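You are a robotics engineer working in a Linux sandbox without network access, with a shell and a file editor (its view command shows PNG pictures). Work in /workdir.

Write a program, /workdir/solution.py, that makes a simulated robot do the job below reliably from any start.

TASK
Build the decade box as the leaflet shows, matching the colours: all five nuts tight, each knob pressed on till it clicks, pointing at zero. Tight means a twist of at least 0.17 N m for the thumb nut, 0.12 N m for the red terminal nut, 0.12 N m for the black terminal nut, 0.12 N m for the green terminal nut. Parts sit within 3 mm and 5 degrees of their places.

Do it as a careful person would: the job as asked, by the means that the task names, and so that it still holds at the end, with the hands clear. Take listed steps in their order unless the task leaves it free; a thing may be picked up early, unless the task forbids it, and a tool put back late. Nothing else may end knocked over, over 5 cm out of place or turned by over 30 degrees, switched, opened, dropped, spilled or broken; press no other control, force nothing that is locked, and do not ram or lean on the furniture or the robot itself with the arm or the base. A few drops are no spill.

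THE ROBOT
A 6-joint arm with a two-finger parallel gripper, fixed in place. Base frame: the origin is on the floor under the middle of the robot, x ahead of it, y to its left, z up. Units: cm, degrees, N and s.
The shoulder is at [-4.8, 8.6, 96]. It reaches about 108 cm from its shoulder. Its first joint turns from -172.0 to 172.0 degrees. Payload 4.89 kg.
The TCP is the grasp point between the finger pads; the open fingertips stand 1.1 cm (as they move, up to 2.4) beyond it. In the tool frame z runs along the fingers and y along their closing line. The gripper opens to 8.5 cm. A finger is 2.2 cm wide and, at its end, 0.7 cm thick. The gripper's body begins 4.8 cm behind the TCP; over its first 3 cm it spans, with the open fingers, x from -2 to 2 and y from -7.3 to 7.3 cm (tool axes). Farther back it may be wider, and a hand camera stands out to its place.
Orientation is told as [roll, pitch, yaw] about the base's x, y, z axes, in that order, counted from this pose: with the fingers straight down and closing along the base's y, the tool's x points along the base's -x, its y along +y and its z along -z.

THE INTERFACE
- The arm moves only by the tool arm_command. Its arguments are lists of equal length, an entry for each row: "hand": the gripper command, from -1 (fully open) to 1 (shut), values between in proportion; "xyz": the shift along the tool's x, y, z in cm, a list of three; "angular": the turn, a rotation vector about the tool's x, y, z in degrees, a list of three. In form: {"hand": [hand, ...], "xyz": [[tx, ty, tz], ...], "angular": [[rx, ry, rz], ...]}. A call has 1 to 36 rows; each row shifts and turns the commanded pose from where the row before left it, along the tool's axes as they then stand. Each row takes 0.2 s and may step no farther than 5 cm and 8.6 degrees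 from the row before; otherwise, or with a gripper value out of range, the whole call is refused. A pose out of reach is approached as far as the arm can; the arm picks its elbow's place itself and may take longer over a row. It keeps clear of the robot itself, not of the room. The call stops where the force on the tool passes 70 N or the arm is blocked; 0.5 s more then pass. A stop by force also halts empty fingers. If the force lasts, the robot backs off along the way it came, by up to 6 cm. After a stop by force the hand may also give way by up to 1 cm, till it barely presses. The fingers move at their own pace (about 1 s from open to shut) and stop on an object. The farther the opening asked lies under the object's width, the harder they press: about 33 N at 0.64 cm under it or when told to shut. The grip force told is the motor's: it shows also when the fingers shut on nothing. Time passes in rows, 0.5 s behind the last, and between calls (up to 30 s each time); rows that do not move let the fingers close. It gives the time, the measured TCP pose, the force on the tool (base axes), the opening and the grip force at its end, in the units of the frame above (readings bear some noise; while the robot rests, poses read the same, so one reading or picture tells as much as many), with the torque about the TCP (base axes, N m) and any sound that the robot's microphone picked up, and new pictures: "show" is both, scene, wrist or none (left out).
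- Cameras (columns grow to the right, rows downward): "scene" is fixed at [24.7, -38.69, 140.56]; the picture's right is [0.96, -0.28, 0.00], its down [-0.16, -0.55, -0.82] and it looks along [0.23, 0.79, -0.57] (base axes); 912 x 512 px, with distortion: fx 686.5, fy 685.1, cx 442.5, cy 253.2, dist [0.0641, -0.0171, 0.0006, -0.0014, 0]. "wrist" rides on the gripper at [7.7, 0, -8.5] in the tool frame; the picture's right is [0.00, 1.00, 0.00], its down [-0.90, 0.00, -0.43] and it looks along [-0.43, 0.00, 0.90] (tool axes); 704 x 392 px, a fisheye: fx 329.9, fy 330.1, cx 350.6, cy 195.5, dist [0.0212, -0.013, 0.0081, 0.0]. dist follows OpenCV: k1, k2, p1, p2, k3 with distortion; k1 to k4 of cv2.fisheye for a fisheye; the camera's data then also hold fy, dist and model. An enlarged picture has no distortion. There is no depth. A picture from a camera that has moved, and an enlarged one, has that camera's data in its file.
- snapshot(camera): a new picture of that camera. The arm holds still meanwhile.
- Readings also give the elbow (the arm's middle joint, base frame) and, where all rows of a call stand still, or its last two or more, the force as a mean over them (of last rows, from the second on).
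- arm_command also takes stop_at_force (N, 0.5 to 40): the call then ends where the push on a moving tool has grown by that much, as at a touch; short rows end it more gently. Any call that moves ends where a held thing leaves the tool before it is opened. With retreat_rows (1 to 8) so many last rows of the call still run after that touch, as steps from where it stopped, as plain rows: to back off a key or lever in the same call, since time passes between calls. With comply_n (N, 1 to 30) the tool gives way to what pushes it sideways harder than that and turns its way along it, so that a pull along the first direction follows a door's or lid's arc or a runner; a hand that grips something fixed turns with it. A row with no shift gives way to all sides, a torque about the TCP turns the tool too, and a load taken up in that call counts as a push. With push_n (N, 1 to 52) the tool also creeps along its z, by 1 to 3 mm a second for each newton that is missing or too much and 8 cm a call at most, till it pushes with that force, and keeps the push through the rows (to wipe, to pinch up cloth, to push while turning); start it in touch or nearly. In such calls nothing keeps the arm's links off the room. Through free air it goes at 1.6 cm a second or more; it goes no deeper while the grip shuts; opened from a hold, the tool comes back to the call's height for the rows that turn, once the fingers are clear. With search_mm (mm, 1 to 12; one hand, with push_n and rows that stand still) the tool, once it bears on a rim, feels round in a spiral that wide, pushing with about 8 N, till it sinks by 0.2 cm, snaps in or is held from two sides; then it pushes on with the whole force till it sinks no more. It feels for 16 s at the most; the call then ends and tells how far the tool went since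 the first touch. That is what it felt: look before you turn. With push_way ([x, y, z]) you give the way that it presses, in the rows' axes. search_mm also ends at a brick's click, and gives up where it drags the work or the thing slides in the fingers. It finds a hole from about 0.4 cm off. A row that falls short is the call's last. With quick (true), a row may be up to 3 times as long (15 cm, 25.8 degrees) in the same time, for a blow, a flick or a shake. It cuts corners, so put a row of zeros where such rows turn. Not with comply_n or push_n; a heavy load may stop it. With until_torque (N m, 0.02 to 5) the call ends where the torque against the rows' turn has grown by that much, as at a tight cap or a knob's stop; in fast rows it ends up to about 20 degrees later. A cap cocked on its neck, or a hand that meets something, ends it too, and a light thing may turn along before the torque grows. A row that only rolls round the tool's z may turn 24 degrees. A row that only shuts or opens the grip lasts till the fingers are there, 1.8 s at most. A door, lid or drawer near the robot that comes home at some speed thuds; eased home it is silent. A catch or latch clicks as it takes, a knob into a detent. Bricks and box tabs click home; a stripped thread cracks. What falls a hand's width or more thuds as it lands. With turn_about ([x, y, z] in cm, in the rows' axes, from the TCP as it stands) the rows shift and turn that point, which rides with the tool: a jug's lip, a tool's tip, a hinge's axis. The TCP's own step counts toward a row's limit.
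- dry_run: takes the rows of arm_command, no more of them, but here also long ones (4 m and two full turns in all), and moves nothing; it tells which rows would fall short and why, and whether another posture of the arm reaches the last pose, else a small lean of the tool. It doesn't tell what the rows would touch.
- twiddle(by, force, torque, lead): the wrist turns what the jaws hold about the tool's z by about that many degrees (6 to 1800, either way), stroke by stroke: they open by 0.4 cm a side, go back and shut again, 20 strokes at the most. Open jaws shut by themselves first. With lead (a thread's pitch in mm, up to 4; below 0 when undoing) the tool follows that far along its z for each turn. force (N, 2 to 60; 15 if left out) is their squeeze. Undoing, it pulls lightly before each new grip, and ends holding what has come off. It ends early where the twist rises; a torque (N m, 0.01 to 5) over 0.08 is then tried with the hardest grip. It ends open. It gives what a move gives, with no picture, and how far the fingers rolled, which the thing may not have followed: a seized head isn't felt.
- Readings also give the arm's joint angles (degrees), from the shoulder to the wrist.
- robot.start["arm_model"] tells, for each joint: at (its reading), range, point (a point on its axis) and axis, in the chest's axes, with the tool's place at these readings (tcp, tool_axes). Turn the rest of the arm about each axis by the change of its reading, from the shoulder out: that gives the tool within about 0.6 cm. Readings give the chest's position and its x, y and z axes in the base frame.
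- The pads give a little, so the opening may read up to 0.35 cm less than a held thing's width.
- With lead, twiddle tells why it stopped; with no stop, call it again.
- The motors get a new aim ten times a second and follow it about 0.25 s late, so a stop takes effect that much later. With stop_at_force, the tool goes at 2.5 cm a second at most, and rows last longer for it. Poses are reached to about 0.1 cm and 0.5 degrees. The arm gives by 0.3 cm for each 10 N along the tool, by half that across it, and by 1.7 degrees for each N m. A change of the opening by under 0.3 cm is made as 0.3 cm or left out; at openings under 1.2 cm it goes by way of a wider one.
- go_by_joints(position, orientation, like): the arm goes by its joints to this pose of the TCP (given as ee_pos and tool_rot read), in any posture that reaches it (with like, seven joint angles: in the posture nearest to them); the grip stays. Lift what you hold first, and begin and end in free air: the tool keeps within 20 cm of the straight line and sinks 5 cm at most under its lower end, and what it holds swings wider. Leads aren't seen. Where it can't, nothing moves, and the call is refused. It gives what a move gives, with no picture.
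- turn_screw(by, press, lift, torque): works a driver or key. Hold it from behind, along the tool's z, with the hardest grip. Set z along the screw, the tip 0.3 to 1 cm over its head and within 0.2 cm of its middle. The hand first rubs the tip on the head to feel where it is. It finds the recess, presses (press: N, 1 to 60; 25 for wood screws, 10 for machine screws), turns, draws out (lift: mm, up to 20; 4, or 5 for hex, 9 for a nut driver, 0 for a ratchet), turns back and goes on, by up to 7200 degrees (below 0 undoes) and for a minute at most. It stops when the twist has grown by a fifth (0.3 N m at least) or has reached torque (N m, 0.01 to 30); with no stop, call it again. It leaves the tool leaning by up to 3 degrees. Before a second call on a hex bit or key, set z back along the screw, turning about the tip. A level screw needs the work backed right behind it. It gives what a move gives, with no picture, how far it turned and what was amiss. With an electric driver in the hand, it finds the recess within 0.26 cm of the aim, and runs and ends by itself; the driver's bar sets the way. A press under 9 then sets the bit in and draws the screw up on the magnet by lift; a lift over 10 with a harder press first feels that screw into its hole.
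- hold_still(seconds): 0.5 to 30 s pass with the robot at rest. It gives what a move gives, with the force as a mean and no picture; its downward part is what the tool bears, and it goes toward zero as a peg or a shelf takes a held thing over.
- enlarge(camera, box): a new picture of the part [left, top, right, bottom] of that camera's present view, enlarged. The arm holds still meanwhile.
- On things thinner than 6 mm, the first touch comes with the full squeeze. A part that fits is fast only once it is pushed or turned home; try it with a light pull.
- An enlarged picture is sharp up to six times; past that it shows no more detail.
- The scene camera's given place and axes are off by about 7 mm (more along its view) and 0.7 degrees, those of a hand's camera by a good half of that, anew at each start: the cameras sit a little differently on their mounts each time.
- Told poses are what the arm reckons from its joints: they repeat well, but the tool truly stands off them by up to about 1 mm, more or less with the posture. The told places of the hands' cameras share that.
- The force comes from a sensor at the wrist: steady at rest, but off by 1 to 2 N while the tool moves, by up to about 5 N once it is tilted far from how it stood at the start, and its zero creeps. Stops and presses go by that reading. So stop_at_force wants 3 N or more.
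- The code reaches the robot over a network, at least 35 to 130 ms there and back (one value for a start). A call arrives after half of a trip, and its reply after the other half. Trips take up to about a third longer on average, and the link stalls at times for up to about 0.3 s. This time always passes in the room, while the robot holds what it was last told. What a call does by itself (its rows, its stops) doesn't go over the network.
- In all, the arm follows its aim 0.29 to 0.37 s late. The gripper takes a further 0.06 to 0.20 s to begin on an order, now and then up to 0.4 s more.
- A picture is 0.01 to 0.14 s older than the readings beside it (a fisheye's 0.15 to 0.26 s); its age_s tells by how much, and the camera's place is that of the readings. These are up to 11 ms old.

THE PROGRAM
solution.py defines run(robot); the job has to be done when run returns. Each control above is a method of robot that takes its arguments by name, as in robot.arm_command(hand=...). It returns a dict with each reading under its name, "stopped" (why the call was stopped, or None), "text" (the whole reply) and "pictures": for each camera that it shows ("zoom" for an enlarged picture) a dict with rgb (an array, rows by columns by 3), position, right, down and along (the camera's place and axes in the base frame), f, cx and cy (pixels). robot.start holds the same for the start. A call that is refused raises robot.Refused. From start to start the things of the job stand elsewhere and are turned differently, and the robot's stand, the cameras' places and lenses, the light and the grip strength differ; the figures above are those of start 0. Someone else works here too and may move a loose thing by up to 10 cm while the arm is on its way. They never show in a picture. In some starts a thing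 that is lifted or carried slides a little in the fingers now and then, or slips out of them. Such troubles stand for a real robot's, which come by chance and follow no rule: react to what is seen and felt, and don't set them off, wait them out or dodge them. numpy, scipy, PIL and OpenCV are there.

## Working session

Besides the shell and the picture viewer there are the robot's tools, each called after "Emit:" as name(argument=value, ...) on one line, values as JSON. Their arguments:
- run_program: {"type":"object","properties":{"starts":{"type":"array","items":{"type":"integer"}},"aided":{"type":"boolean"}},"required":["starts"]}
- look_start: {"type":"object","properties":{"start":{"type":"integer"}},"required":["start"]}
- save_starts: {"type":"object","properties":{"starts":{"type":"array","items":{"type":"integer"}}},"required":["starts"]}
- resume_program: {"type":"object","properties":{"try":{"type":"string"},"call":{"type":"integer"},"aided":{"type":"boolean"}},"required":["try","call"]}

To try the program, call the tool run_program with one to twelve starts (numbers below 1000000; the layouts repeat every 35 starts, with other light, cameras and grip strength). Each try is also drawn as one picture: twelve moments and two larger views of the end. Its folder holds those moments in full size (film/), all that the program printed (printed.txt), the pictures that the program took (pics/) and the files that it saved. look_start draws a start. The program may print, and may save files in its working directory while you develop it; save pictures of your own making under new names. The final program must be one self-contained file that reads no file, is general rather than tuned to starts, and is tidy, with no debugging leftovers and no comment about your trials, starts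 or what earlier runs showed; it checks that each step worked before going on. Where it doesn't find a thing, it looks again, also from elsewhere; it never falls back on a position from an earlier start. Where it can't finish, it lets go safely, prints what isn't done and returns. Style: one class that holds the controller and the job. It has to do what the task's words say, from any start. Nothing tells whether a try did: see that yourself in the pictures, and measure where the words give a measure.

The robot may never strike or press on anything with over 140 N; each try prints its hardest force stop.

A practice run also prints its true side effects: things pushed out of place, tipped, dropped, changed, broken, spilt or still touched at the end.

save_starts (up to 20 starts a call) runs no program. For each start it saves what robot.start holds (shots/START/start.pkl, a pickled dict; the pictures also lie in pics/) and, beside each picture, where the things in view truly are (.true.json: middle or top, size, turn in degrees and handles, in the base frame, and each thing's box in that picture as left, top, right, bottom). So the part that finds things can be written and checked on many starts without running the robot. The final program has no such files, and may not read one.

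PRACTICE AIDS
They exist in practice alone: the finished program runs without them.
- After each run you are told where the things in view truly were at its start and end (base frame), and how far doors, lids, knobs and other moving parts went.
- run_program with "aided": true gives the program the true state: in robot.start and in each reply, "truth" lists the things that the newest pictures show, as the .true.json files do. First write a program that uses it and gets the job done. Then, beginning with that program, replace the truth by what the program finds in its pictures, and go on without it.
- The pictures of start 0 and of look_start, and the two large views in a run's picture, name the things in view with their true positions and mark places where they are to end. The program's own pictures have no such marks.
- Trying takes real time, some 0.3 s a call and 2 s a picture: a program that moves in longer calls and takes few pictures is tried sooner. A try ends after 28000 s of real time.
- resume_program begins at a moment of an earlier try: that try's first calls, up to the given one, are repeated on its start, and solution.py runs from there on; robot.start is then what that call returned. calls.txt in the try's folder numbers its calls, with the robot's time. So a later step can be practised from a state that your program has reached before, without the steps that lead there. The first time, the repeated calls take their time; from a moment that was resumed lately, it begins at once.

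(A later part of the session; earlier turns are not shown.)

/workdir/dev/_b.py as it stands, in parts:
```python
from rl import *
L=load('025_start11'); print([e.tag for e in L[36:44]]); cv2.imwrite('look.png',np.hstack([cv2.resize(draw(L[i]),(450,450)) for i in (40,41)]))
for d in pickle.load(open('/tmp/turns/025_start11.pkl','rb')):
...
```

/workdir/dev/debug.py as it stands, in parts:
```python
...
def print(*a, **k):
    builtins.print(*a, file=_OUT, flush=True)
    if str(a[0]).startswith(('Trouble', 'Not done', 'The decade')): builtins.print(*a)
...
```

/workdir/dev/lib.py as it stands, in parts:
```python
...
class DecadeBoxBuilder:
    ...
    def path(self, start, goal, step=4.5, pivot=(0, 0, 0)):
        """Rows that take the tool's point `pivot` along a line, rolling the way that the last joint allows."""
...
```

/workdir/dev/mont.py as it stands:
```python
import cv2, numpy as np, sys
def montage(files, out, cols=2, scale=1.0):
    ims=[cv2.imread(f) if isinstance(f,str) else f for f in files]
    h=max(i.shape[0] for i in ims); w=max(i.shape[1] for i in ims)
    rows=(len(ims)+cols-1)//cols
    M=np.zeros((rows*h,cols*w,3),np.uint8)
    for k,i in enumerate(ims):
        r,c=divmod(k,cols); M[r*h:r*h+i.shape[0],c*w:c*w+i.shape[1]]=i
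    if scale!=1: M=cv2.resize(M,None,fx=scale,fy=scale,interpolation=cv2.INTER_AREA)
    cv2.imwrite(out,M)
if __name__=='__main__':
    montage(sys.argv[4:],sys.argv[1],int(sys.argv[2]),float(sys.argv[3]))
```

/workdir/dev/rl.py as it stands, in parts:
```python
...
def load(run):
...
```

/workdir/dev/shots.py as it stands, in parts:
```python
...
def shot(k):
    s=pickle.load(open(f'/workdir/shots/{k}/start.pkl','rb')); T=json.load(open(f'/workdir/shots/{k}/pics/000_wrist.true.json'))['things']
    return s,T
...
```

Emit:
run_program(starts=[32,33,34,1435,1438,1439,1440,1442,1445,1447,1451,1466])

```text
start 32: the program ran to its end; ended at 1237 s after 494 calls; force stops 0; side effects: none; picture: runs/032_start32/film.png
truly, at the start (base frame, cm): steel case middle [61.8, 48.4, 77.3], turned -89.0 degrees; red switch deck middle [36.9, 47.3, 76.7], turned -174.0 degrees; yellow switch deck middle [42.8, 73.9, 76.7], turned -2.0 degrees; green switch deck middle [68.3, 63.6, 76.7], turned -6.0 degrees; blue switch deck middle [73.1, 74.7, 76.7], turned 33.0 degrees; dial panel middle [48.0, 51.2, 76.8], turned -90.0 degrees; red terminal collar middle [54.5, 66.8, 74.6], turned 144.0 degrees; black terminal collar middle [56.5, 34.4, 74.6], turned 155.0 degrees; green terminal collar middle [50.6, 24.6, 74.6], turned 44.0 degrees; thumb nut middle [73.0, 28.7, 74.8], turned 136.0 degrees; thumb nut middle [77.6, 18.9, 74.8], turned 48.0 degrees; red terminal nut middle [38.1, 40.4, 75.0], turned -54.0 degrees; black terminal nut middle [69.2, 33.2, 75.0], turned 16.0 degrees; green terminal nut middle [41.6, 33.8, 75.0], turned -16.0 degrees; red pointer knob middle [48.7, 76.3, 74.9], turned 38.0 degrees; yellow pointer knob middle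 [60.0, 67.9, 74.9], turned -123.0 degrees
truly, at the end (base frame, cm): steel case middle [61.7, 48.3, 77.3], turned -89.0 degrees; dial panel middle [61.7, 48.3, 79.8], turned -89.0 degrees; red terminal collar middle [58.4, 52.5, 79.2], turned 146.0 degrees; black terminal collar middle [58.5, 48.2, 79.2], turned 156.0 degrees; green terminal collar middle [58.6, 44.0, 79.2], turned 45.0 degrees; thumb nut middle [57.9, 57.4, 79.4], turned 150.0 degrees; thumb nut middle [58.2, 39.2, 79.4], turned 56.0 degrees; red terminal nut middle [58.4, 52.5, 80.9], turned -47.0 degrees; black terminal nut middle [58.5, 48.3, 80.9], turned -31.0 degrees; green terminal nut middle [58.6, 44.1, 80.9], turned -35.0 degrees; red pointer knob middle [63.8, 55.3, 79.7], turned -87.0 degrees; yellow pointer knob middle [63.9, 50.7, 79.7], turned -85.0 degrees; green pointer knob middle [64.0, 46.1, 79.7], turned -91.0 degrees; blue pointer knob middle [64.1, 41.5, 79.7], turned -93.0 degrees; panel rest middle [48.0, 51.2, 74.7], turned -90.0 degrees; decade box leaflet middle [91.4, 53.8, 87.3], turned -79.0 degrees
Trouble: the fingers didn't close on the red terminal nut.
The decade box is built.

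start 33: the program ran to its end; ended at 1093 s after 465 calls; force stops 0; side effects: none; picture: runs/032_start33/film.png
truly, at the start (base frame, cm): steel case middle [76.6, 40.1, 77.3], turned -94.0 degrees; red switch deck middle [47.9, 49.7, 76.7], turned -49.0 degrees; yellow switch deck middle [68.9, 60.0, 76.7], turned -71.0 degrees; green switch deck middle [83.8, 60.1, 76.7], turned 160.0 degrees; blue switch deck middle [49.4, 64.2, 76.7], turned -23.0 degrees; dial panel middle [59.4, 39.0, 76.8], turned -84.0 degrees; red terminal collar middle [74.3, 15.1, 74.6], turned -157.0 degrees; black terminal collar middle [57.1, 24.3, 74.6], turned -57.0 degrees; green terminal collar middle [47.5, 31.5, 74.6], turned 58.0 degrees; thumb nut middle [85.6, 19.7, 74.8], turned 178.0 degrees; thumb nut middle [80.7, 17.1, 74.8], turned -135.0 degrees; red terminal nut middle [59.6, 16.0, 75.0], turned -160.0 degrees; black terminal nut middle [76.2, 25.7, 75.0], turned 7.0 degrees; green terminal nut middle [65.9, 22.5, 75.0], turned 101.0 degrees; red pointer knob middle [58.6, 57.5, 74.9], turned -81.0 degrees; yellow pointer knob middle [70.6, 66.5, 74.9], turned 170.0 degrees
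truly, at the end (base frame, cm): steel case middle [76.5, 40.1, 77.3], turned -94.0 degrees; dial panel middle [76.6, 40.1, 79.8], turned -94.0 degrees; red terminal collar middle [73.6, 44.6, 79.2], turned -131.0 degrees; black terminal collar middle [73.3, 40.4, 79.2], turned -63.0 degrees; green terminal collar middle [73.0, 36.1, 79.2], turned 55.0 degrees; thumb nut middle [73.5, 49.5, 79.4], turned -178.0 degrees; thumb nut middle [72.2, 31.3, 79.4], turned -133.0 degrees; red terminal nut middle [73.6, 44.6, 80.9], turned -150.0 degrees; black terminal nut middle [73.3, 40.4, 80.9], turned 15.0 degrees; green terminal nut middle [73.0, 36.2, 80.9], turned 78.0 degrees; red pointer knob middle [79.2, 46.8, 79.7], turned -94.0 degrees; yellow pointer knob middle [78.9, 42.3, 79.7], turned -95.0 degrees; green pointer knob middle [78.6, 37.7, 79.7], turned -95.0 degrees; blue pointer knob middle [78.2, 33.1, 79.7], turned -95.0 degrees; decade box leaflet middle [98.8, 37.7, 87.3], turned -89.0 degrees; panel rest middle [59.4, 39.0, 74.7], turned -84.0 degrees
Trouble: the fingers didn't close on the black collar.
The decade box is built.

start 34: the program ran to its end; ended at 1044 s after 455 calls; force stops 0; side effects: none; picture: runs/032_start34/film.png
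truly, at the start (base frame, cm): steel case middle [70.6, 45.8, 77.3], turned -86.0 degrees; red switch deck middle [45.3, 69.0, 76.7], turned 104.0 degrees; yellow switch deck middle [43.3, 48.1, 76.7], turned 175.0 degrees; green switch deck middle [82.4, 67.2, 76.7], turned 95.0 degrees; blue switch deck middle [62.9, 71.0, 76.7], turned -87.0 degrees; dial panel middle [53.9, 51.9, 76.8], turned -96.0 degrees; red terminal collar middle [54.8, 36.9, 74.6], turned 172.0 degrees; black terminal collar middle [52.8, 22.1, 74.6], turned -30.0 degrees; green terminal collar middle [47.0, 28.0, 74.6], turned 43.0 degrees; thumb nut middle [77.9, 26.7, 74.8], turned 54.0 degrees; thumb nut middle [75.1, 21.6, 74.8], turned -175.0 degrees; red terminal nut middle [63.4, 30.5, 75.0], turned -28.0 degrees; black terminal nut middle [57.0, 28.1, 75.0], turned 35.0 degrees; green terminal nut middle [61.8, 21.9, 75.0], turned -176.0 degrees; red pointer knob middle [57.5, 66.9, 74.9], turned 70.0 degrees; yellow pointer knob middle [72.0, 67.5, 74.9], turned 36.0 degrees
truly, at the end (base frame, cm): steel case middle [70.5, 45.8, 77.3], turned -86.0 degrees; dial panel middle [70.6, 45.9, 79.8], turned -86.0 degrees; red terminal collar middle [67.0, 49.7, 79.2], turned 175.0 degrees; black terminal collar middle [67.3, 45.5, 79.2], turned -25.0 degrees; green terminal collar middle [67.7, 41.3, 79.2], turned 46.0 degrees; thumb nut middle [66.3, 54.6, 79.4], turned 66.0 degrees; thumb nut middle [67.6, 36.4, 79.4], turned 166.0 degrees; red terminal nut middle [67.0, 49.7, 80.9], turned -43.0 degrees; black terminal nut middle [67.3, 45.5, 80.9], turned 20.0 degrees; green terminal nut middle [67.6, 41.4, 80.9], turned 169.0 degrees; red pointer knob middle [72.3, 52.9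, 79.7], turned -85.0 degrees; yellow pointer knob middle [72.6, 48.3, 79.7], turned -85.0 degrees; green pointer knob middle [72.9, 43.7, 79.7], turned -85.0 degrees; blue pointer knob middle [73.3, 39.1, 79.7], turned -85.0 degrees; decade box leaflet middle [95.8, 40.8, 87.3], turned -99.0 degrees; panel rest middle [53.9, 51.9, 74.7], turned -96.0 degrees
The decade box is built.

start 1435: the program ran to its end; ended at 1166 s after 483 calls; force stops 0; side effects: none; picture: runs/032_start1435/film.png
truly, at the start (base frame, cm): steel case middle [64.7, 39.6, 77.3], turned -90.0 degrees; red switch deck middle [64.6, 60.1, 76.7], turned -29.0 degrees; yellow switch deck middle [37.7, 38.9, 76.7], turned -62.0 degrees; green switch deck middle [45.7, 57.9, 76.7], turned 26.0 degrees; blue switch deck middle [71.8, 55.7, 76.7], turned 153.0 degrees; dial panel middle [50.2, 40.1, 76.8], turned -92.0 degrees; red terminal collar middle [38.1, 23.6, 74.6], turned -117.0 degrees; black terminal collar middle [48.2, 25.9, 74.6], turned 51.0 degrees; green terminal collar middle [37.5, 30.9, 74.6], turned 41.0 degrees; thumb nut middle [75.9, 23.5, 74.8], turned 126.0 degrees; thumb nut middle [75.6, 15.3, 74.8], turned -77.0 degrees; red terminal nut middle [65.3, 21.5, 75.0], turned -167.0 degrees; black terminal nut middle [66.7, 6.0, 75.0], turned -116.0 degrees; green terminal nut middle [54.0, 16.0, 75.0], turned 54.0 degrees; red pointer knob middle [53.9, 64.1, 74.9], turned 125.0 degrees; yellow pointer knob middle [81.4, 66.2, 74.9], turned -65.0 degrees
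truly, at the end (base frame, cm): steel case middle [64.6, 39.6, 77.3], turned -90.0 degrees; dial panel middle [64.7, 39.7, 79.8], turned -90.0 degrees; red terminal collar middle [61.4, 43.8, 79.2], turned -116.0 degrees; black terminal collar middle [61.4, 39.6, 79.2], turned 53.0 degrees; green terminal collar middle [61.3, 35.3, 79.2], turned 41.0 degrees; thumb nut middle [60.9, 48.7, 79.4], turned 136.0 degrees; thumb nut middle [61.0, 30.5, 79.4], turned -71.0 degrees; red terminal nut middle [61.4, 43.8, 80.9], turned -155.0 degrees; black terminal nut middle [61.4, 39.6, 80.9], turned -44.0 degrees; green terminal nut middle [61.4, 35.4, 80.9], turned 82.0 degrees; red pointer knob middle [66.8, 46.6, 79.7], turned -90.0 degrees; yellow pointer knob middle [66.8, 41.9, 79.7], turned -90.0 degrees; green pointer knob middle [66.8, 37.4, 79.7], turned -89.0 degrees; blue pointer knob middle [66.8, 32.7, 79.7], turned -89.0 degrees; panel rest middle [50.2, 40.1, 74.7], turned -92.0 degrees; decade box leaflet middle [90.8, 39.1, 87.3], turned -88.0 degrees
Trouble: the green terminal nut slipped out of the fingers.
The decade box is built.

start 1438: the program ran to its end; ended at 1637 s after 391 calls; force stops 0; side effects: none; picture: runs/032_start1438/film.png
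truly, at the start (base frame, cm): steel case middle [65.6, 57.1, 77.3], turned 98.0 degrees; red switch deck middle [45.9, 79.3, 76.7], turned 66.0 degrees; yellow switch deck middle [38.1, 68.6, 76.7], turned -157.0 degrees; green switch deck middle [68.6, 79.8, 76.7], turned -2.0 degrees; blue switch deck middle [38.4, 57.9, 76.7], turned -48.0 degrees; dial panel middle [50.3, 54.7, 76.8], turned -86.0 degrees; red terminal collar middle [59.1, 37.9, 74.6], turned 138.0 degrees; black terminal collar middle [39.8, 39.6, 74.6], turned 27.0 degrees; green terminal collar middle [53.9, 23.1, 74.6], turned -75.0 degrees; thumb nut middle [63.7, 39.6, 74.8], turned -125.0 degrees; thumb nut middle [74.7, 36.5, 74.8], turned -176.0 degrees; red terminal nut middle [47.0, 38.3, 75.0], turned 113.0 degrees; black terminal nut middle [62.0, 32.8, 75.0], turned -28.0 degrees; green terminal nut middle [52.3, 37.0, 75.0], turned -27.0 degrees; red pointer knob middle [51.8, 75.2, 74.9], turned -169.0 degrees; yellow pointer knob middle [75.9, 67.9, 74.9], turned 54.0 degrees
truly, at the end (base frame, cm): steel case middle [65.6, 57.1, 77.3], turned 98.0 degrees; red switch deck middle [64.7, 49.9, 77.4], turned 98.0 degrees; yellow switch deck middle [64.1, 54.6, 77.4], turned 97.0 degrees; green switch deck middle [73.6, 77.3, 75.0], turned 96.0 degrees; blue switch deck middle [38.4, 57.9, 76.7], turned -48.0 degrees; dial panel middle [50.3, 54.7, 76.8], turned -86.0 degrees; red terminal collar middle [59.1, 37.9, 74.6], turned 138.0 degrees; black terminal collar middle [39.8, 39.6, 74.6], turned 27.0 degrees; green terminal collar middle [53.9, 23.1, 74.6], turned -75.0 degrees; thumb nut middle [63.7, 39.6, 74.8], turned -125.0 degrees; thumb nut middle [74.7, 36.5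, 74.8], turned -176.0 degrees; red terminal nut middle [47.0, 38.3, 75.0], turned 113.0 degrees; black terminal nut middle [62.0, 32.8, 75.0], turned -28.0 degrees; green terminal nut middle [52.3, 37.0, 75.0], turned -27.0 degrees; red pointer knob middle [51.8, 75.2, 74.9], turned -169.0 degrees; yellow pointer knob middle [75.9, 67.9, 74.9], turned 54.0 degrees
Trouble: the red deck slipped out of the fingers.
Trouble: the green deck slipped out of the fingers.
Trouble: the green deck is out of reach.
Trouble: the green deck is out of reach.
Trouble: the green deck is out of reach.
Trouble: the green deck is out of reach.
Trouble: the green deck is out of reach.
Trouble: the green deck is out of reach.
Trouble: the green deck is out of reach.
Trouble: the green deck is out of reach.
Trouble: the green deck is out of reach.
Trouble: the green deck is out of reach.
Trouble: the green deck is out of reach.
Trouble: the green deck is out of reach.
Trouble: the green deck is out of reach.
Trouble: the green deck is out of reach.
Not done: green deck, blue deck, white panel, brass thumb nut, brass thumb nut, red collar, black collar, green collar, red terminal nut, black terminal nut, green terminal nut, red knob, yellow knob, green knob, blue knob.

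start 1439: the program ran to its end; ended at 1202 s after 497 calls; force stops 0; side effects: none; picture: runs/032_start1439/film.png
truly, at the start (base frame, cm): steel case middle [68.5, 54.2, 77.3], turned -89.0 degrees; red switch deck middle [80.1, 67.4, 76.7], turned -168.0 degrees; yellow switch deck middle [54.6, 68.5, 76.7], turned -128.0 degrees; green switch deck middle [80.7, 75.5, 76.7], turned 18.0 degrees; blue switch deck middle [53.0, 75.3, 76.7], turned -57.0 degrees; dial panel middle [53.3, 50.5, 76.8], turned -92.0 degrees; red terminal collar middle [60.4, 29.5, 74.6], turned 79.0 degrees; black terminal collar middle [75.7, 26.1, 74.6], turned -30.0 degrees; green terminal collar middle [79.7, 21.8, 74.6], turned -64.0 degrees; thumb nut middle [81.7, 41.3, 74.8], turned -123.0 degrees; thumb nut middle [69.5, 34.0, 74.8], turned 36.0 degrees; red terminal nut middle [50.2, 31.8, 75.0], turned -161.0 degrees; black terminal nut middle [64.2, 38.6, 75.0], turned 55.0 degrees; green terminal nut middle [54.7, 31.3, 75.0], turned 163.0 degrees; red pointer knob middle [61.0, 74.4, 74.9], turned 81.0 degrees; yellow pointer knob middle [71.9, 71.1, 74.9], turned -134.0 degrees
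truly, at the end (base frame, cm): steel case middle [68.4, 54.2, 77.3], turned -89.0 degrees; dial panel middle [68.4, 54.1, 79.8], turned -90.0 degrees; red terminal collar middle [65.2, 58.3, 79.2], turned 110.0 degrees; black terminal collar middle [65.2, 54.1, 79.2], turned 1.0 degrees; green terminal collar middle [65.3, 49.9, 79.2], turned -33.0 degrees; thumb nut middle [64.9, 45.0, 79.4], turned -146.0 degrees; thumb nut middle [64.7, 63.2, 79.4], turned 48.0 degrees; red terminal nut middle [65.1, 58.3, 80.9], turned -178.0 degrees; black terminal nut middle [65.2, 54.1, 80.9], turned 37.0 degrees; green terminal nut middle [65.2, 49.9, 80.9], turned 142.0 degrees; red pointer knob middle [70.5, 61.1, 79.7], turned -89.0 degrees; yellow pointer knob middle [70.6, 56.5, 79.7], turned -89.0 degrees; green pointer knob middle [70.6, 51.9, 79.7], turned -88.0 degrees; blue pointer knob middle [70.7, 47.3, 79.7], turned -90.0 degrees; panel rest middle [53.3, 50.5, 74.7], turned -92.0 degrees; decade box leaflet middle [96.5, 49.9, 87.3], turned -94.0 degrees
The decade box is built.

start 1440: the program ran to its end; ended at 1322 s after 553 calls; force stops 0; side effects: none; picture: runs/032_start1440/film.png
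truly, at the start (base frame, cm): steel case middle [67.8, 51.4, 77.3], turned -81.0 degrees; red switch deck middle [79.1, 59.0, 76.7], turned -90.0 degrees; yellow switch deck middle [42.2, 48.5, 76.7], turned -25.0 degrees; green switch deck middle [71.4, 75.2, 76.7], turned -7.0 degrees; blue switch deck middle [46.6, 75.2, 76.7], turned 71.0 degrees; dial panel middle [52.6, 49.9, 76.8], turned -87.0 degrees; red terminal collar middle [57.9, 33.4, 74.6], turned -150.0 degrees; black terminal collar middle [79.7, 47.0, 74.6], turned -40.0 degrees; green terminal collar middle [68.3, 24.2, 74.6], turned 108.0 degrees; thumb nut middle [77.7, 35.7, 74.8], turned 59.0 degrees; thumb nut middle [69.8, 36.7, 74.8], turned -77.0 degrees; red terminal nut middle [57.6, 27.8, 75.0], turned -71.0 degrees; black terminal nut middle [71.3, 31.6, 75.0], turned -180.0 degrees; green terminal nut middle [63.8, 29.3, 75.0], turned 88.0 degrees; red pointer knob middle [59.5, 74.9, 74.9], turned 36.0 degrees; yellow pointer knob middle [69.6, 67.6, 74.9], turned 121.0 degrees
truly, at the end (base frame, cm): steel case middle [67.7, 51.3, 77.3], turned -81.0 degrees; dial panel middle [67.8, 51.4, 79.8], turned -81.0 degrees; red terminal collar middle [63.9, 55.0, 79.2], turned -142.0 degrees; black terminal collar middle [64.5, 50.9, 79.2], turned -30.0 degrees; green terminal collar middle [65.2, 46.7, 79.2], turned 118.0 degrees; thumb nut middle [62.7, 59.8, 79.4], turned 44.0 degrees; thumb nut middle [65.6, 41.8, 79.4], turned -61.0 degrees; red terminal nut middle [63.9, 55.0, 80.9], turned -80.0 degrees; black terminal nut middle [64.6, 50.8, 80.9], turned 170.0 degrees; green terminal nut middle [65.2, 46.7, 80.9], turned 73.0 degrees; red pointer knob middle [68.8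, 58.6, 79.7], turned -83.0 degrees; yellow pointer knob middle [69.6, 54.0, 79.7], turned -80.0 degrees; green pointer knob middle [70.3, 49.5, 79.7], turned -80.0 degrees; blue pointer knob middle [71.0, 44.9, 79.7], turned -80.0 degrees; panel rest middle [52.6, 49.9, 74.7], turned -87.0 degrees; decade box leaflet middle [95.0, 53.5, 87.3], turned -82.0 degrees
Trouble: the green knob wouldn't go onto its place.
The decade box is built.

start 1442: the program ran to its end; ended at 1160 s after 465 calls; force stops 0; side effects: none; picture: runs/032_start1442/film.png
truly, at the start (base frame, cm): steel case middle [72.6, -25.8, 77.3], turned -133.0 degrees; red switch deck middle [83.0, -12.2, 76.7], turned -109.0 degrees; yellow switch deck middle [75.9, -0.9, 76.7], turned -148.0 degrees; green switch deck middle [81.8, 1.8, 76.7], turned -148.0 degrees; blue switch deck middle [91.3, -20.1, 76.7], turned -136.0 degrees; dial panel middle [63.4, -9.6, 76.8], turned -130.0 degrees; red terminal collar middle [56.2, -31.2, 74.6], turned -121.0 degrees; black terminal collar middle [48.9, -32.9, 74.6], turned -122.0 degrees; green terminal collar middle [45.1, -41.4, 74.6], turned -178.0 degrees; thumb nut middle [75.5, -36.8, 74.8], turned -106.0 degrees; thumb nut middle [67.3, -41.0, 74.8], turned 28.0 degrees; red terminal nut middle [53.7, -28.1, 75.0], turned -160.0 degrees; black terminal nut middle [58.4, -35.1, 75.0], turned -154.0 degrees; green terminal nut middle [56.2, -24.6, 75.0], turned -65.0 degrees; red pointer knob middle [74.1, 11.1, 74.9], turned 40.0 degrees; yellow pointer knob middle [94.3, -9.1, 74.9], turned -7.0 degrees
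truly, at the end (base frame, cm): steel case middle [72.4, -25.7, 77.3], turned -132.0 degrees; dial panel middle [72.5, -25.7, 79.8], turned -132.0 degrees; red terminal collar middle [72.9, -20.4, 79.2], turned -102.0 degrees; black terminal collar middle [70.1, -23.5, 79.2], turned -105.0 degrees; green terminal collar middle [67.2, -26.6, 79.2], turned -163.0 degrees; thumb nut middle [63.6, -30.0, 79.4], turned -145.0 degrees; thumb nut middle [75.9, -16.5, 79.4], turned 25.0 degrees; red terminal nut middle [72.9, -20.4, 80.9], turned -158.0 degrees; black terminal nut middle [70.1, -23.5, 80.9], turned -156.0 degrees; green terminal nut middle [67.2, -26.6, 80.9], turned -67.0 degrees; red pointer knob middle [78.7, -22.1, 79.7], turned -132.0 degrees; yellow pointer knob middle [75.6, -25.4, 79.7], turned -133.0 degrees; green pointer knob middle [72.6, -28.8, 79.7], turned -133.0 degrees; blue pointer knob middle [69.5, -32.2, 79.7], turned -133.0 degrees; decade box leaflet middle [96.0, -35.5, 87.3], turned -136.0 degrees; panel rest middle [63.4, -9.6, 74.7], turned -130.0 degrees
Trouble: the blue deck slipped out of the fingers.
The decade box is built.

start 1445: the program ran to its end; ended at 1386 s after 540 calls; force stops 0; side effects: none; picture: runs/032_start1445/film.png
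truly, at the start (base frame, cm): steel case middle [79.5, 41.2, 77.3], turned -90.0 degrees; red switch deck middle [89.9, 51.2, 76.7], turned -46.0 degrees; yellow switch deck middle [61.8, 56.4, 76.7], turned -106.0 degrees; green switch deck middle [52.7, 65.0, 76.7], turned 56.0 degrees; blue switch deck middle [84.1, 57.6, 76.7], turned -41.0 degrees; dial panel middle [62.3, 41.5, 76.8], turned -85.0 degrees; red terminal collar middle [54.5, 56.8, 74.6], turned 51.0 degrees; black terminal collar middle [51.0, 48.7, 74.6], turned 161.0 degrees; green terminal collar middle [68.4, 25.7, 74.6], turned -164.0 degrees; thumb nut middle [81.6, 22.8, 74.8], turned -136.0 degrees; thumb nut middle [72.1, 20.0, 74.8], turned -73.0 degrees; red terminal nut middle [77.2, 15.7, 75.0], turned -129.0 degrees; black terminal nut middle [84.1, 13.7, 75.0], turned -118.0 degrees; green terminal nut middle [64.6, 22.2, 75.0], turned 7.0 degrees; red pointer knob middle [71.2, 56.1, 74.9], turned 10.0 degrees; yellow pointer knob middle [91.6, 62.4, 74.9], turned -151.0 degrees
truly, at the end (base frame, cm): steel case middle [79.4, 41.2, 77.3], turned -90.0 degrees; dial panel middle [79.4, 41.2, 79.8], turned -90.0 degrees; red terminal collar middle [76.2, 45.4, 79.2], turned 21.0 degrees; black terminal collar middle [76.2, 41.2, 79.2], turned 161.0 degrees; green terminal collar middle [76.2, 37.0, 79.2], turned -164.0 degrees; thumb nut middle [75.8, 32.1, 79.4], turned -130.0 degrees; thumb nut middle [75.8, 50.3, 79.4], turned -63.0 degrees; red terminal nut middle [76.2, 45.4, 80.9], turned -114.0 degrees; black terminal nut middle [76.2, 41.2, 80.9], turned -107.0 degrees; green terminal nut middle [76.2, 37.0, 80.9], turned -10.0 degrees; red pointer knob middle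 [81.6, 48.1, 79.7], turned -90.0 degrees; yellow pointer knob middle [81.6, 43.5, 79.7], turned -91.0 degrees; green pointer knob middle [81.6, 38.9, 79.7], turned -90.0 degrees; blue pointer knob middle [81.6, 34.3, 79.7], turned -91.0 degrees; decade box leaflet middle [105.0, 48.5, 87.3], turned -91.0 degrees; panel rest middle [62.3, 41.5, 74.7], turned -85.0 degrees
Trouble: the yellow deck slipped out of the fingers.
Trouble: the yellow deck isn't where it seemed to be.
Trouble: the blue knob slipped out of the fingers.
The decade box is built.

start 1447: the program ran to its end; ended at 1074 s after 461 calls; force stops 0; side effects: none; picture: runs/032_start1447/film.png
truly, at the start (base frame, cm): steel case middle [64.1, 47.3, 77.3], turned -91.0 degrees; red switch deck middle [59.4, 67.9, 76.7], turned 146.0 degrees; yellow switch deck middle [38.4, 70.8, 76.7], turned -138.0 degrees; green switch deck middle [73.7, 51.4, 76.7], turned 161.0 degrees; blue switch deck middle [72.6, 65.4, 76.7], turned -135.0 degrees; dial panel middle [43.6, 48.5, 76.8], turned -85.0 degrees; red terminal collar middle [56.4, 11.7, 74.6], turned -84.0 degrees; black terminal collar middle [66.0, 30.1, 74.6], turned -177.0 degrees; green terminal collar middle [57.0, 18.9, 74.6], turned 35.0 degrees; thumb nut middle [74.4, 38.0, 74.8], turned 146.0 degrees; thumb nut middle [82.3, 21.2, 74.8], turned 163.0 degrees; red terminal nut middle [41.8, 28.8, 75.0], turned 51.0 degrees; black terminal nut middle [72.8, 30.9, 75.0], turned -79.0 degrees; green terminal nut middle [49.7, 31.5, 75.0], turned 131.0 degrees; red pointer knob middle [47.7, 71.6, 74.9], turned 152.0 degrees; yellow pointer knob middle [66.9, 70.8, 74.9], turned -69.0 degrees
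truly, at the end (base frame, cm): steel case middle [64.0, 47.3, 77.3], turned -91.0 degrees; dial panel middle [64.1, 47.3, 79.8], turned -91.0 degrees; red terminal collar middle [60.8, 51.6, 79.2], turned -55.0 degrees; black terminal collar middle [60.8, 47.4, 79.2], turned -148.0 degrees; green terminal collar middle [60.7, 43.2, 79.2], turned 64.0 degrees; thumb nut middle [60.6, 56.5, 79.4], turned 153.0 degrees; thumb nut middle [60.2, 38.3, 79.4], turned 168.0 degrees; red terminal nut middle [60.9, 51.6, 80.9], turned 34.0 degrees; black terminal nut middle [60.8, 47.4, 80.9], turned -99.0 degrees; green terminal nut middle [60.7, 43.2, 80.9], turned 110.0 degrees; red pointer knob middle [66.4, 54.2, 79.7], turned -92.0 degrees; yellow pointer knob middle [66.3, 49.6, 79.7], turned -92.0 degrees; green pointer knob middle [66.1, 45.0, 79.7], turned -92.0 degrees; blue pointer knob middle [66.1, 40.4, 79.7], turned -92.0 degrees; decade box leaflet middle [90.7, 50.4, 87.3], turned -83.0 degrees; panel rest middle [43.6, 48.5, 74.7], turned -85.0 degrees
The decade box is built.

start 1451: the program ran to its end; ended at 1286 s after 525 calls; force stops 0; side effects: none; picture: runs/032_start1451/film.png
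truly, at the start (base frame, cm): steel case middle [78.9, 42.5, 77.3], turned -91.0 degrees; red switch deck middle [77.0, 73.7, 76.7], turned 109.0 degrees; yellow switch deck middle [62.1, 53.7, 76.7], turned 161.0 degrees; green switch deck middle [68.4, 53.4, 76.7], turned -120.0 degrees; blue switch deck middle [54.6, 53.2, 76.7], turned -179.0 degrees; dial panel middle [63.0, 34.3, 76.8], turned -84.0 degrees; red terminal collar middle [52.1, 45.2, 74.6], turned 115.0 degrees; black terminal collar middle [81.8, 26.7, 74.6], turned -15.0 degrees; green terminal collar middle [86.5, 16.7, 74.6], turned -115.0 degrees; thumb nut middle [88.5, 32.2, 74.8], turned 44.0 degrees; thumb nut middle [84.3, 22.2, 74.8], turned -132.0 degrees; red terminal nut middle [52.3, 25.1, 75.0], turned -90.0 degrees; black terminal nut middle [77.9, 27.1, 75.0], turned 86.0 degrees; green terminal nut middle [79.1, 17.1, 75.0], turned -40.0 degrees; red pointer knob middle [67.6, 60.6, 74.9], turned -83.0 degrees; yellow pointer knob middle [82.6, 63.0, 74.9], turned -92.0 degrees
truly, at the end (base frame, cm): steel case middle [78.7, 42.6, 77.3], turned -91.0 degrees; dial panel middle [78.8, 42.6, 79.8], turned -91.0 degrees; red terminal collar middle [75.6, 46.8, 79.2], turned 115.0 degrees; black terminal collar middle [75.5, 42.7, 79.2], turned -16.0 degrees; green terminal collar middle [75.5, 38.4, 79.2], turned -85.0 degrees; thumb nut middle [75.3, 51.8, 79.4], turned 48.0 degrees; thumb nut middle [75.0, 33.6, 79.4], turned -125.0 degrees; red terminal nut middle [75.6, 46.9, 80.9], turned -107.0 degrees; black terminal nut middle [75.5, 42.7, 80.9], turned 69.0 degrees; green terminal nut middle [75.5, 38.5, 80.9], turned -28.0 degrees; red pointer knob middle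 [81.1, 49.5, 79.7], turned -90.0 degrees; yellow pointer knob middle [81.0, 44.9, 79.7], turned -91.0 degrees; green pointer knob middle [81.0, 40.3, 79.7], turned -91.0 degrees; blue pointer knob middle [80.9, 35.6, 79.7], turned -90.0 degrees; decade box leaflet middle [105.5, 44.9, 87.3], turned -99.0 degrees; panel rest middle [63.0, 34.3, 74.7], turned -84.0 degrees
Trouble: the red deck slipped out of the fingers.
The decade box is built.

start 1466: the program ran to its end; ended at 1062 s after 454 calls; force stops 0; side effects: none; picture: runs/032_start1466/film.png
truly, at the start (base frame, cm): steel case middle [53.8, -45.6, 77.3], turned -152.0 degrees; red switch deck middle [54.8, -22.6, 76.7], turned -20.0 degrees; yellow switch deck middle [28.7, -32.3, 76.7], turned -19.0 degrees; green switch deck middle [49.5, -13.6, 76.7], turned 143.0 degrees; blue switch deck middle [75.9, -35.8, 76.7], turned 26.0 degrees; dial panel middle [41.7, -33.7, 76.8], turned -134.0 degrees; red terminal collar middle [19.2, -45.2, 74.6], turned -64.0 degrees; black terminal collar middle [27.4, -56.3, 74.6], turned -52.0 degrees; green terminal collar middle [32.8, -54.3, 74.6], turned -169.0 degrees; thumb nut middle [48.2, -62.1, 74.8], turned 58.0 degrees; thumb nut middle [39.0, -66.6, 74.8], turned -158.0 degrees; red terminal nut middle [21.2, -51.1, 75.0], turned 23.0 degrees; black terminal nut middle [31.0, -49.7, 75.0], turned 135.0 degrees; green terminal nut middle [39.7, -58.8, 75.0], turned -142.0 degrees; red pointer knob middle [62.7, -23.3, 74.9], turned -157.0 degrees; yellow pointer knob middle [67.9, -34.9, 74.9], turned 51.0 degrees
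truly, at the end (base frame, cm): steel case middle [53.7, -45.5, 77.3], turned -152.0 degrees; dial panel middle [53.7, -45.6, 79.8], turned -152.0 degrees; red terminal collar middle [55.8, -40.7, 79.2], turned -37.0 degrees; black terminal collar middle [52.2, -42.7, 79.2], turned -24.0 degrees; green terminal collar middle [48.4, -44.6, 79.2], turned -142.0 degrees; thumb nut middle [44.0, -46.6, 79.4], turned 6.0 degrees; thumb nut middle [60.0, -38.0, 79.4], turned -151.0 degrees; red terminal nut middle [55.9, -40.7, 80.9], turned 34.0 degrees; black terminal nut middle [52.2, -42.7, 80.9], turned 147.0 degrees; green terminal nut middle [48.5, -44.7, 80.9], turned 170.0 degrees; red pointer knob middle [60.8, -44.2, 79.7], turned -151.0 degrees; yellow pointer knob middle [56.8, -46.4, 79.7], turned -153.0 degrees; green pointer knob middle [52.7, -48.5, 79.7], turned -153.0 degrees; blue pointer knob middle [48.7, -50.7, 79.7], turned -153.0 degrees; panel rest middle [41.7, -33.7, 74.7], turned -134.0 degrees; decade box leaflet middle [75.2, -61.4, 87.3], turned -126.0 degrees
The decade box is built.
```

View /workdir/runs/032_start1438/film.png

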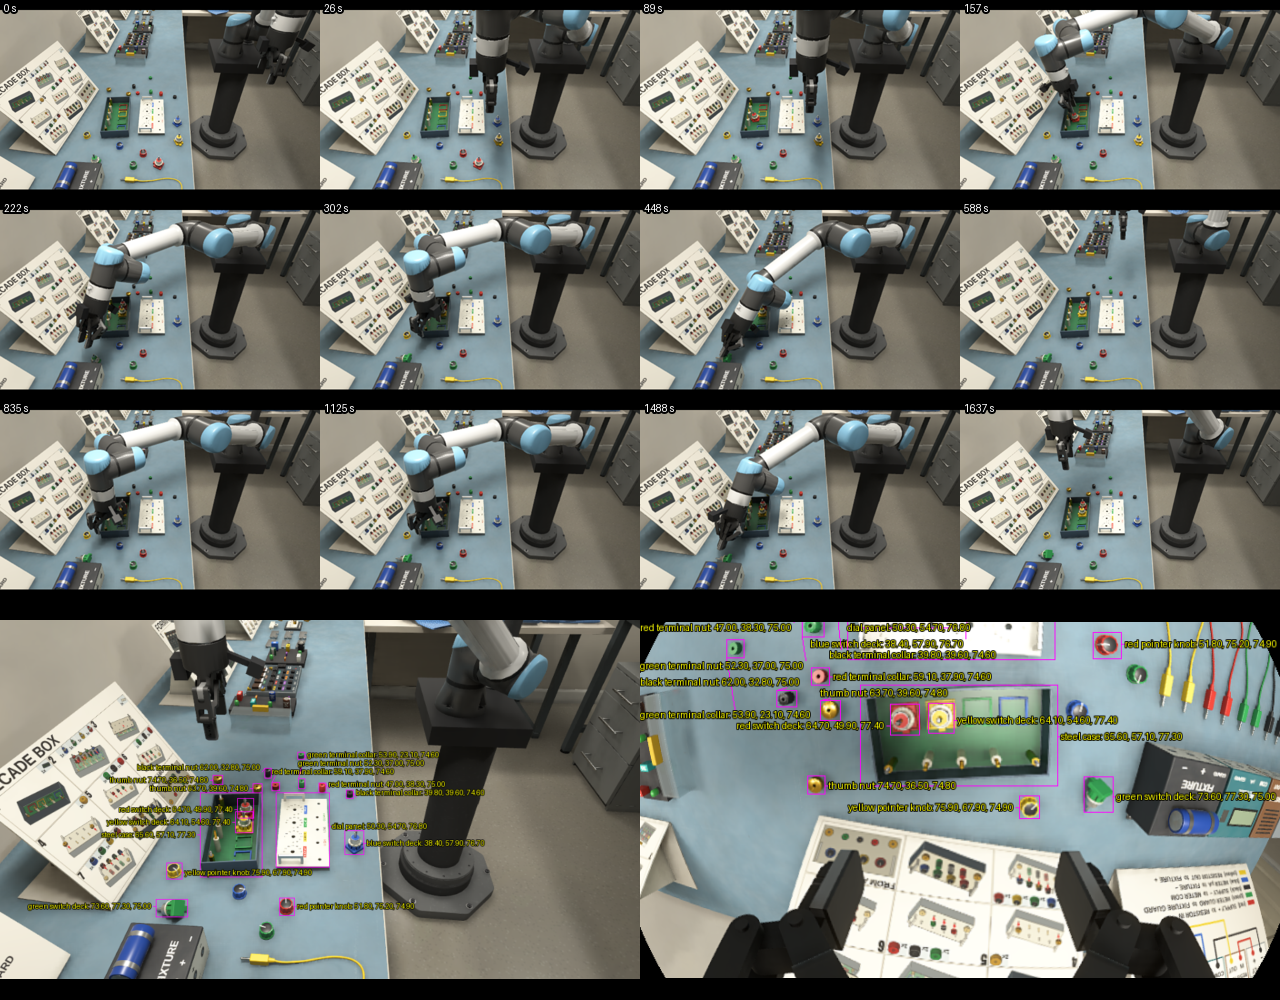

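```bash
cd /workdir; cp solution.py dev/solution_032.py; ls runs/032_start32 runs/032_start32/pics | head -30; ls runs/032_start32/pics | wc -l; head -5 runs/032_start32/calls.txt; tail -32 runs/032_start32/calls.txt | cut -c1-200; cat runs/032_start32/pics/$(ls runs/032_start32/pics | grep json | tail -3 | head -1)
```

```text
runs/032_start32:
calls.txt
film
film.png
pics
printed.txt
solution.py

runs/032_start32/pics:
000_scene.json
000_scene.png
000_wrist.json
000_wrist.png
001_wrist.json
001_wrist.png
002_wrist.json
002_wrist.png
005_zoom.json
005_zoom.png
008_zoom.json
008_zoom.png
010_zoom.json
010_zoom.png
013_zoom.json
013_zoom.png
014_wrist.json
014_wrist.png
016_wrist.json
016_wrist.png
017_wrist.json
278
1 4.2 s arm_command
2 7.9 s arm_command
3 11.2 s arm_command
4 11.4 s enlarge
5 14.6 s arm_command
463 1173.8 s arm_command
464 1177.2 s arm_command
465 1180.8 s arm_command
466 1184.0 s arm_command
467 1185.2 s arm_command
468 1187.6 s arm_command
469 1191.0 s arm_command
470 1191.1 s enlarge
471 1194.6 s arm_command
472 1194.7 s enlarge
473 1198.2 s arm_command
474 1200.4 s arm_command
475 1201.8 s arm_command
476 1206.8 s arm_command
477 1207.0 s enlarge
478 1207.4 s enlarge
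479 1209.6 s arm_command
480 1211.6 s arm_command
481 1213.4 s arm_command
482 1215.2 s arm_command
483 1217.0 s arm_command
484 1220.7 s arm_command
485 1224.0 s arm_command
486 1225.4 s arm_command
487 1227.2 s arm_command
488 1229.0 s arm_command
489 1229.1 s enlarge
490 1229.5 s enlarge
491 1230.9 s arm_command
492 1232.3 s arm_command
493 1233.5 s arm_command
494 1237.3 s arm_command
{"position": [61.88, 34.19, 93.0], "right": [-0.9635, 0.2678, -0.0059], "down": [0.239, 0.8697, 0.4319], "along": [0.1207, 0.4147, -0.902], "f": 647.7, "cx": 252.5, "cy": 225.3, "age_s": 0.194}
```

```bash
cd /workdir/dev; cat > pl.py <<'P'
# loads the pictures of a run of the tidy build
from rl import *
import json,glob,os
def pics(run):
    out=[]
    for f in sorted(glob.glob(f'/workdir/runs/{run}/pics/*.json')):
        if f.endswith('.true.json'): continue
        q=json.load(open(f)); q['rgb']=cv2.imread(f[:-5]+'.png')[...,::-1].copy(); q['n']=int(os.path.basename(f)[:3]); q['cam']=f[:-5].split('_')[-1]; out.append(q)
    return out
def sheet(P,name='look.png',size=300,cols=6):
    ims=[]
    for q in P:
        im=cv2.resize(q['rgb'][...,::-1],(size,size)); cv2.putText(im,str(q['n']),(4,18),0,.6,(0,255,255),2); ims.append(im)
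    ims+=[ims[0]*0]*(-len(ims)%cols)
    cv2.imwrite(name,np.vstack([np.hstack(ims[i:i+cols]) for i in range(0,len(ims),cols)]))
P
cat > _a.py <<'P'
from pl import *
P=pics('032_start32'); print([(q['n'],q['cam'][0]) for q in P][-75:]); sheet(P[-37:-1],cols=9,size=220)
P
python3 _a.py
```

```text
[(247, 'z'), (248, 'z'), (250, 'z'), (255, 'z'), (256, 'z'), (257, 'z'), (267, 'z'), (268, 'z'), (269, 'z'), (271, 'z'), (276, 'z'), (277, 'z'), (278, 'z'), (288, 'z'), (289, 'z'), (290, 'z'), (292, 'z'), (298, 'w'), (299, 'w'), (300, 'w'), (301, 'w'), (302, 'w'), (304, 'w'), (306, 'z'), (308, 'z'), (310, 'z'), (322, 'z'), (324, 'z'), (326, 'z'), (333, 'z'), (334, 'z'), (335, 'z'), (363, 'z'), (364, 'z'), (365, 'z'), (367, 'z'), (372, 'z'), (373, 'z'), (374, 'z'), (402, 'z'), (403, 'z'), (404, 'z'), (406, 'z'), (412, 'z'), (413, 'z'), (414, 'z'), (438, 'z'), (439, 'z'), (441, 'z'), (443, 'z'), (449, 'z'), (450, 'z'), (461, 'z'), (462, 'z'), (464, 'z'), (466, 'z'), (471, 'z'), (472, 'z'), (485, 'z'), (486, 'z'), (488, 'z'), (490, 'z'), (495, 'z'), (496, 'z'), (507, 'z'), (508, 'z'), (510, 'z'), (513, 'z'), (523, 'z'), (525, 'z'), (530, 'z'), (531, 'z'), (543, 'z'), (544, 'z'), (548, 'w')]
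```

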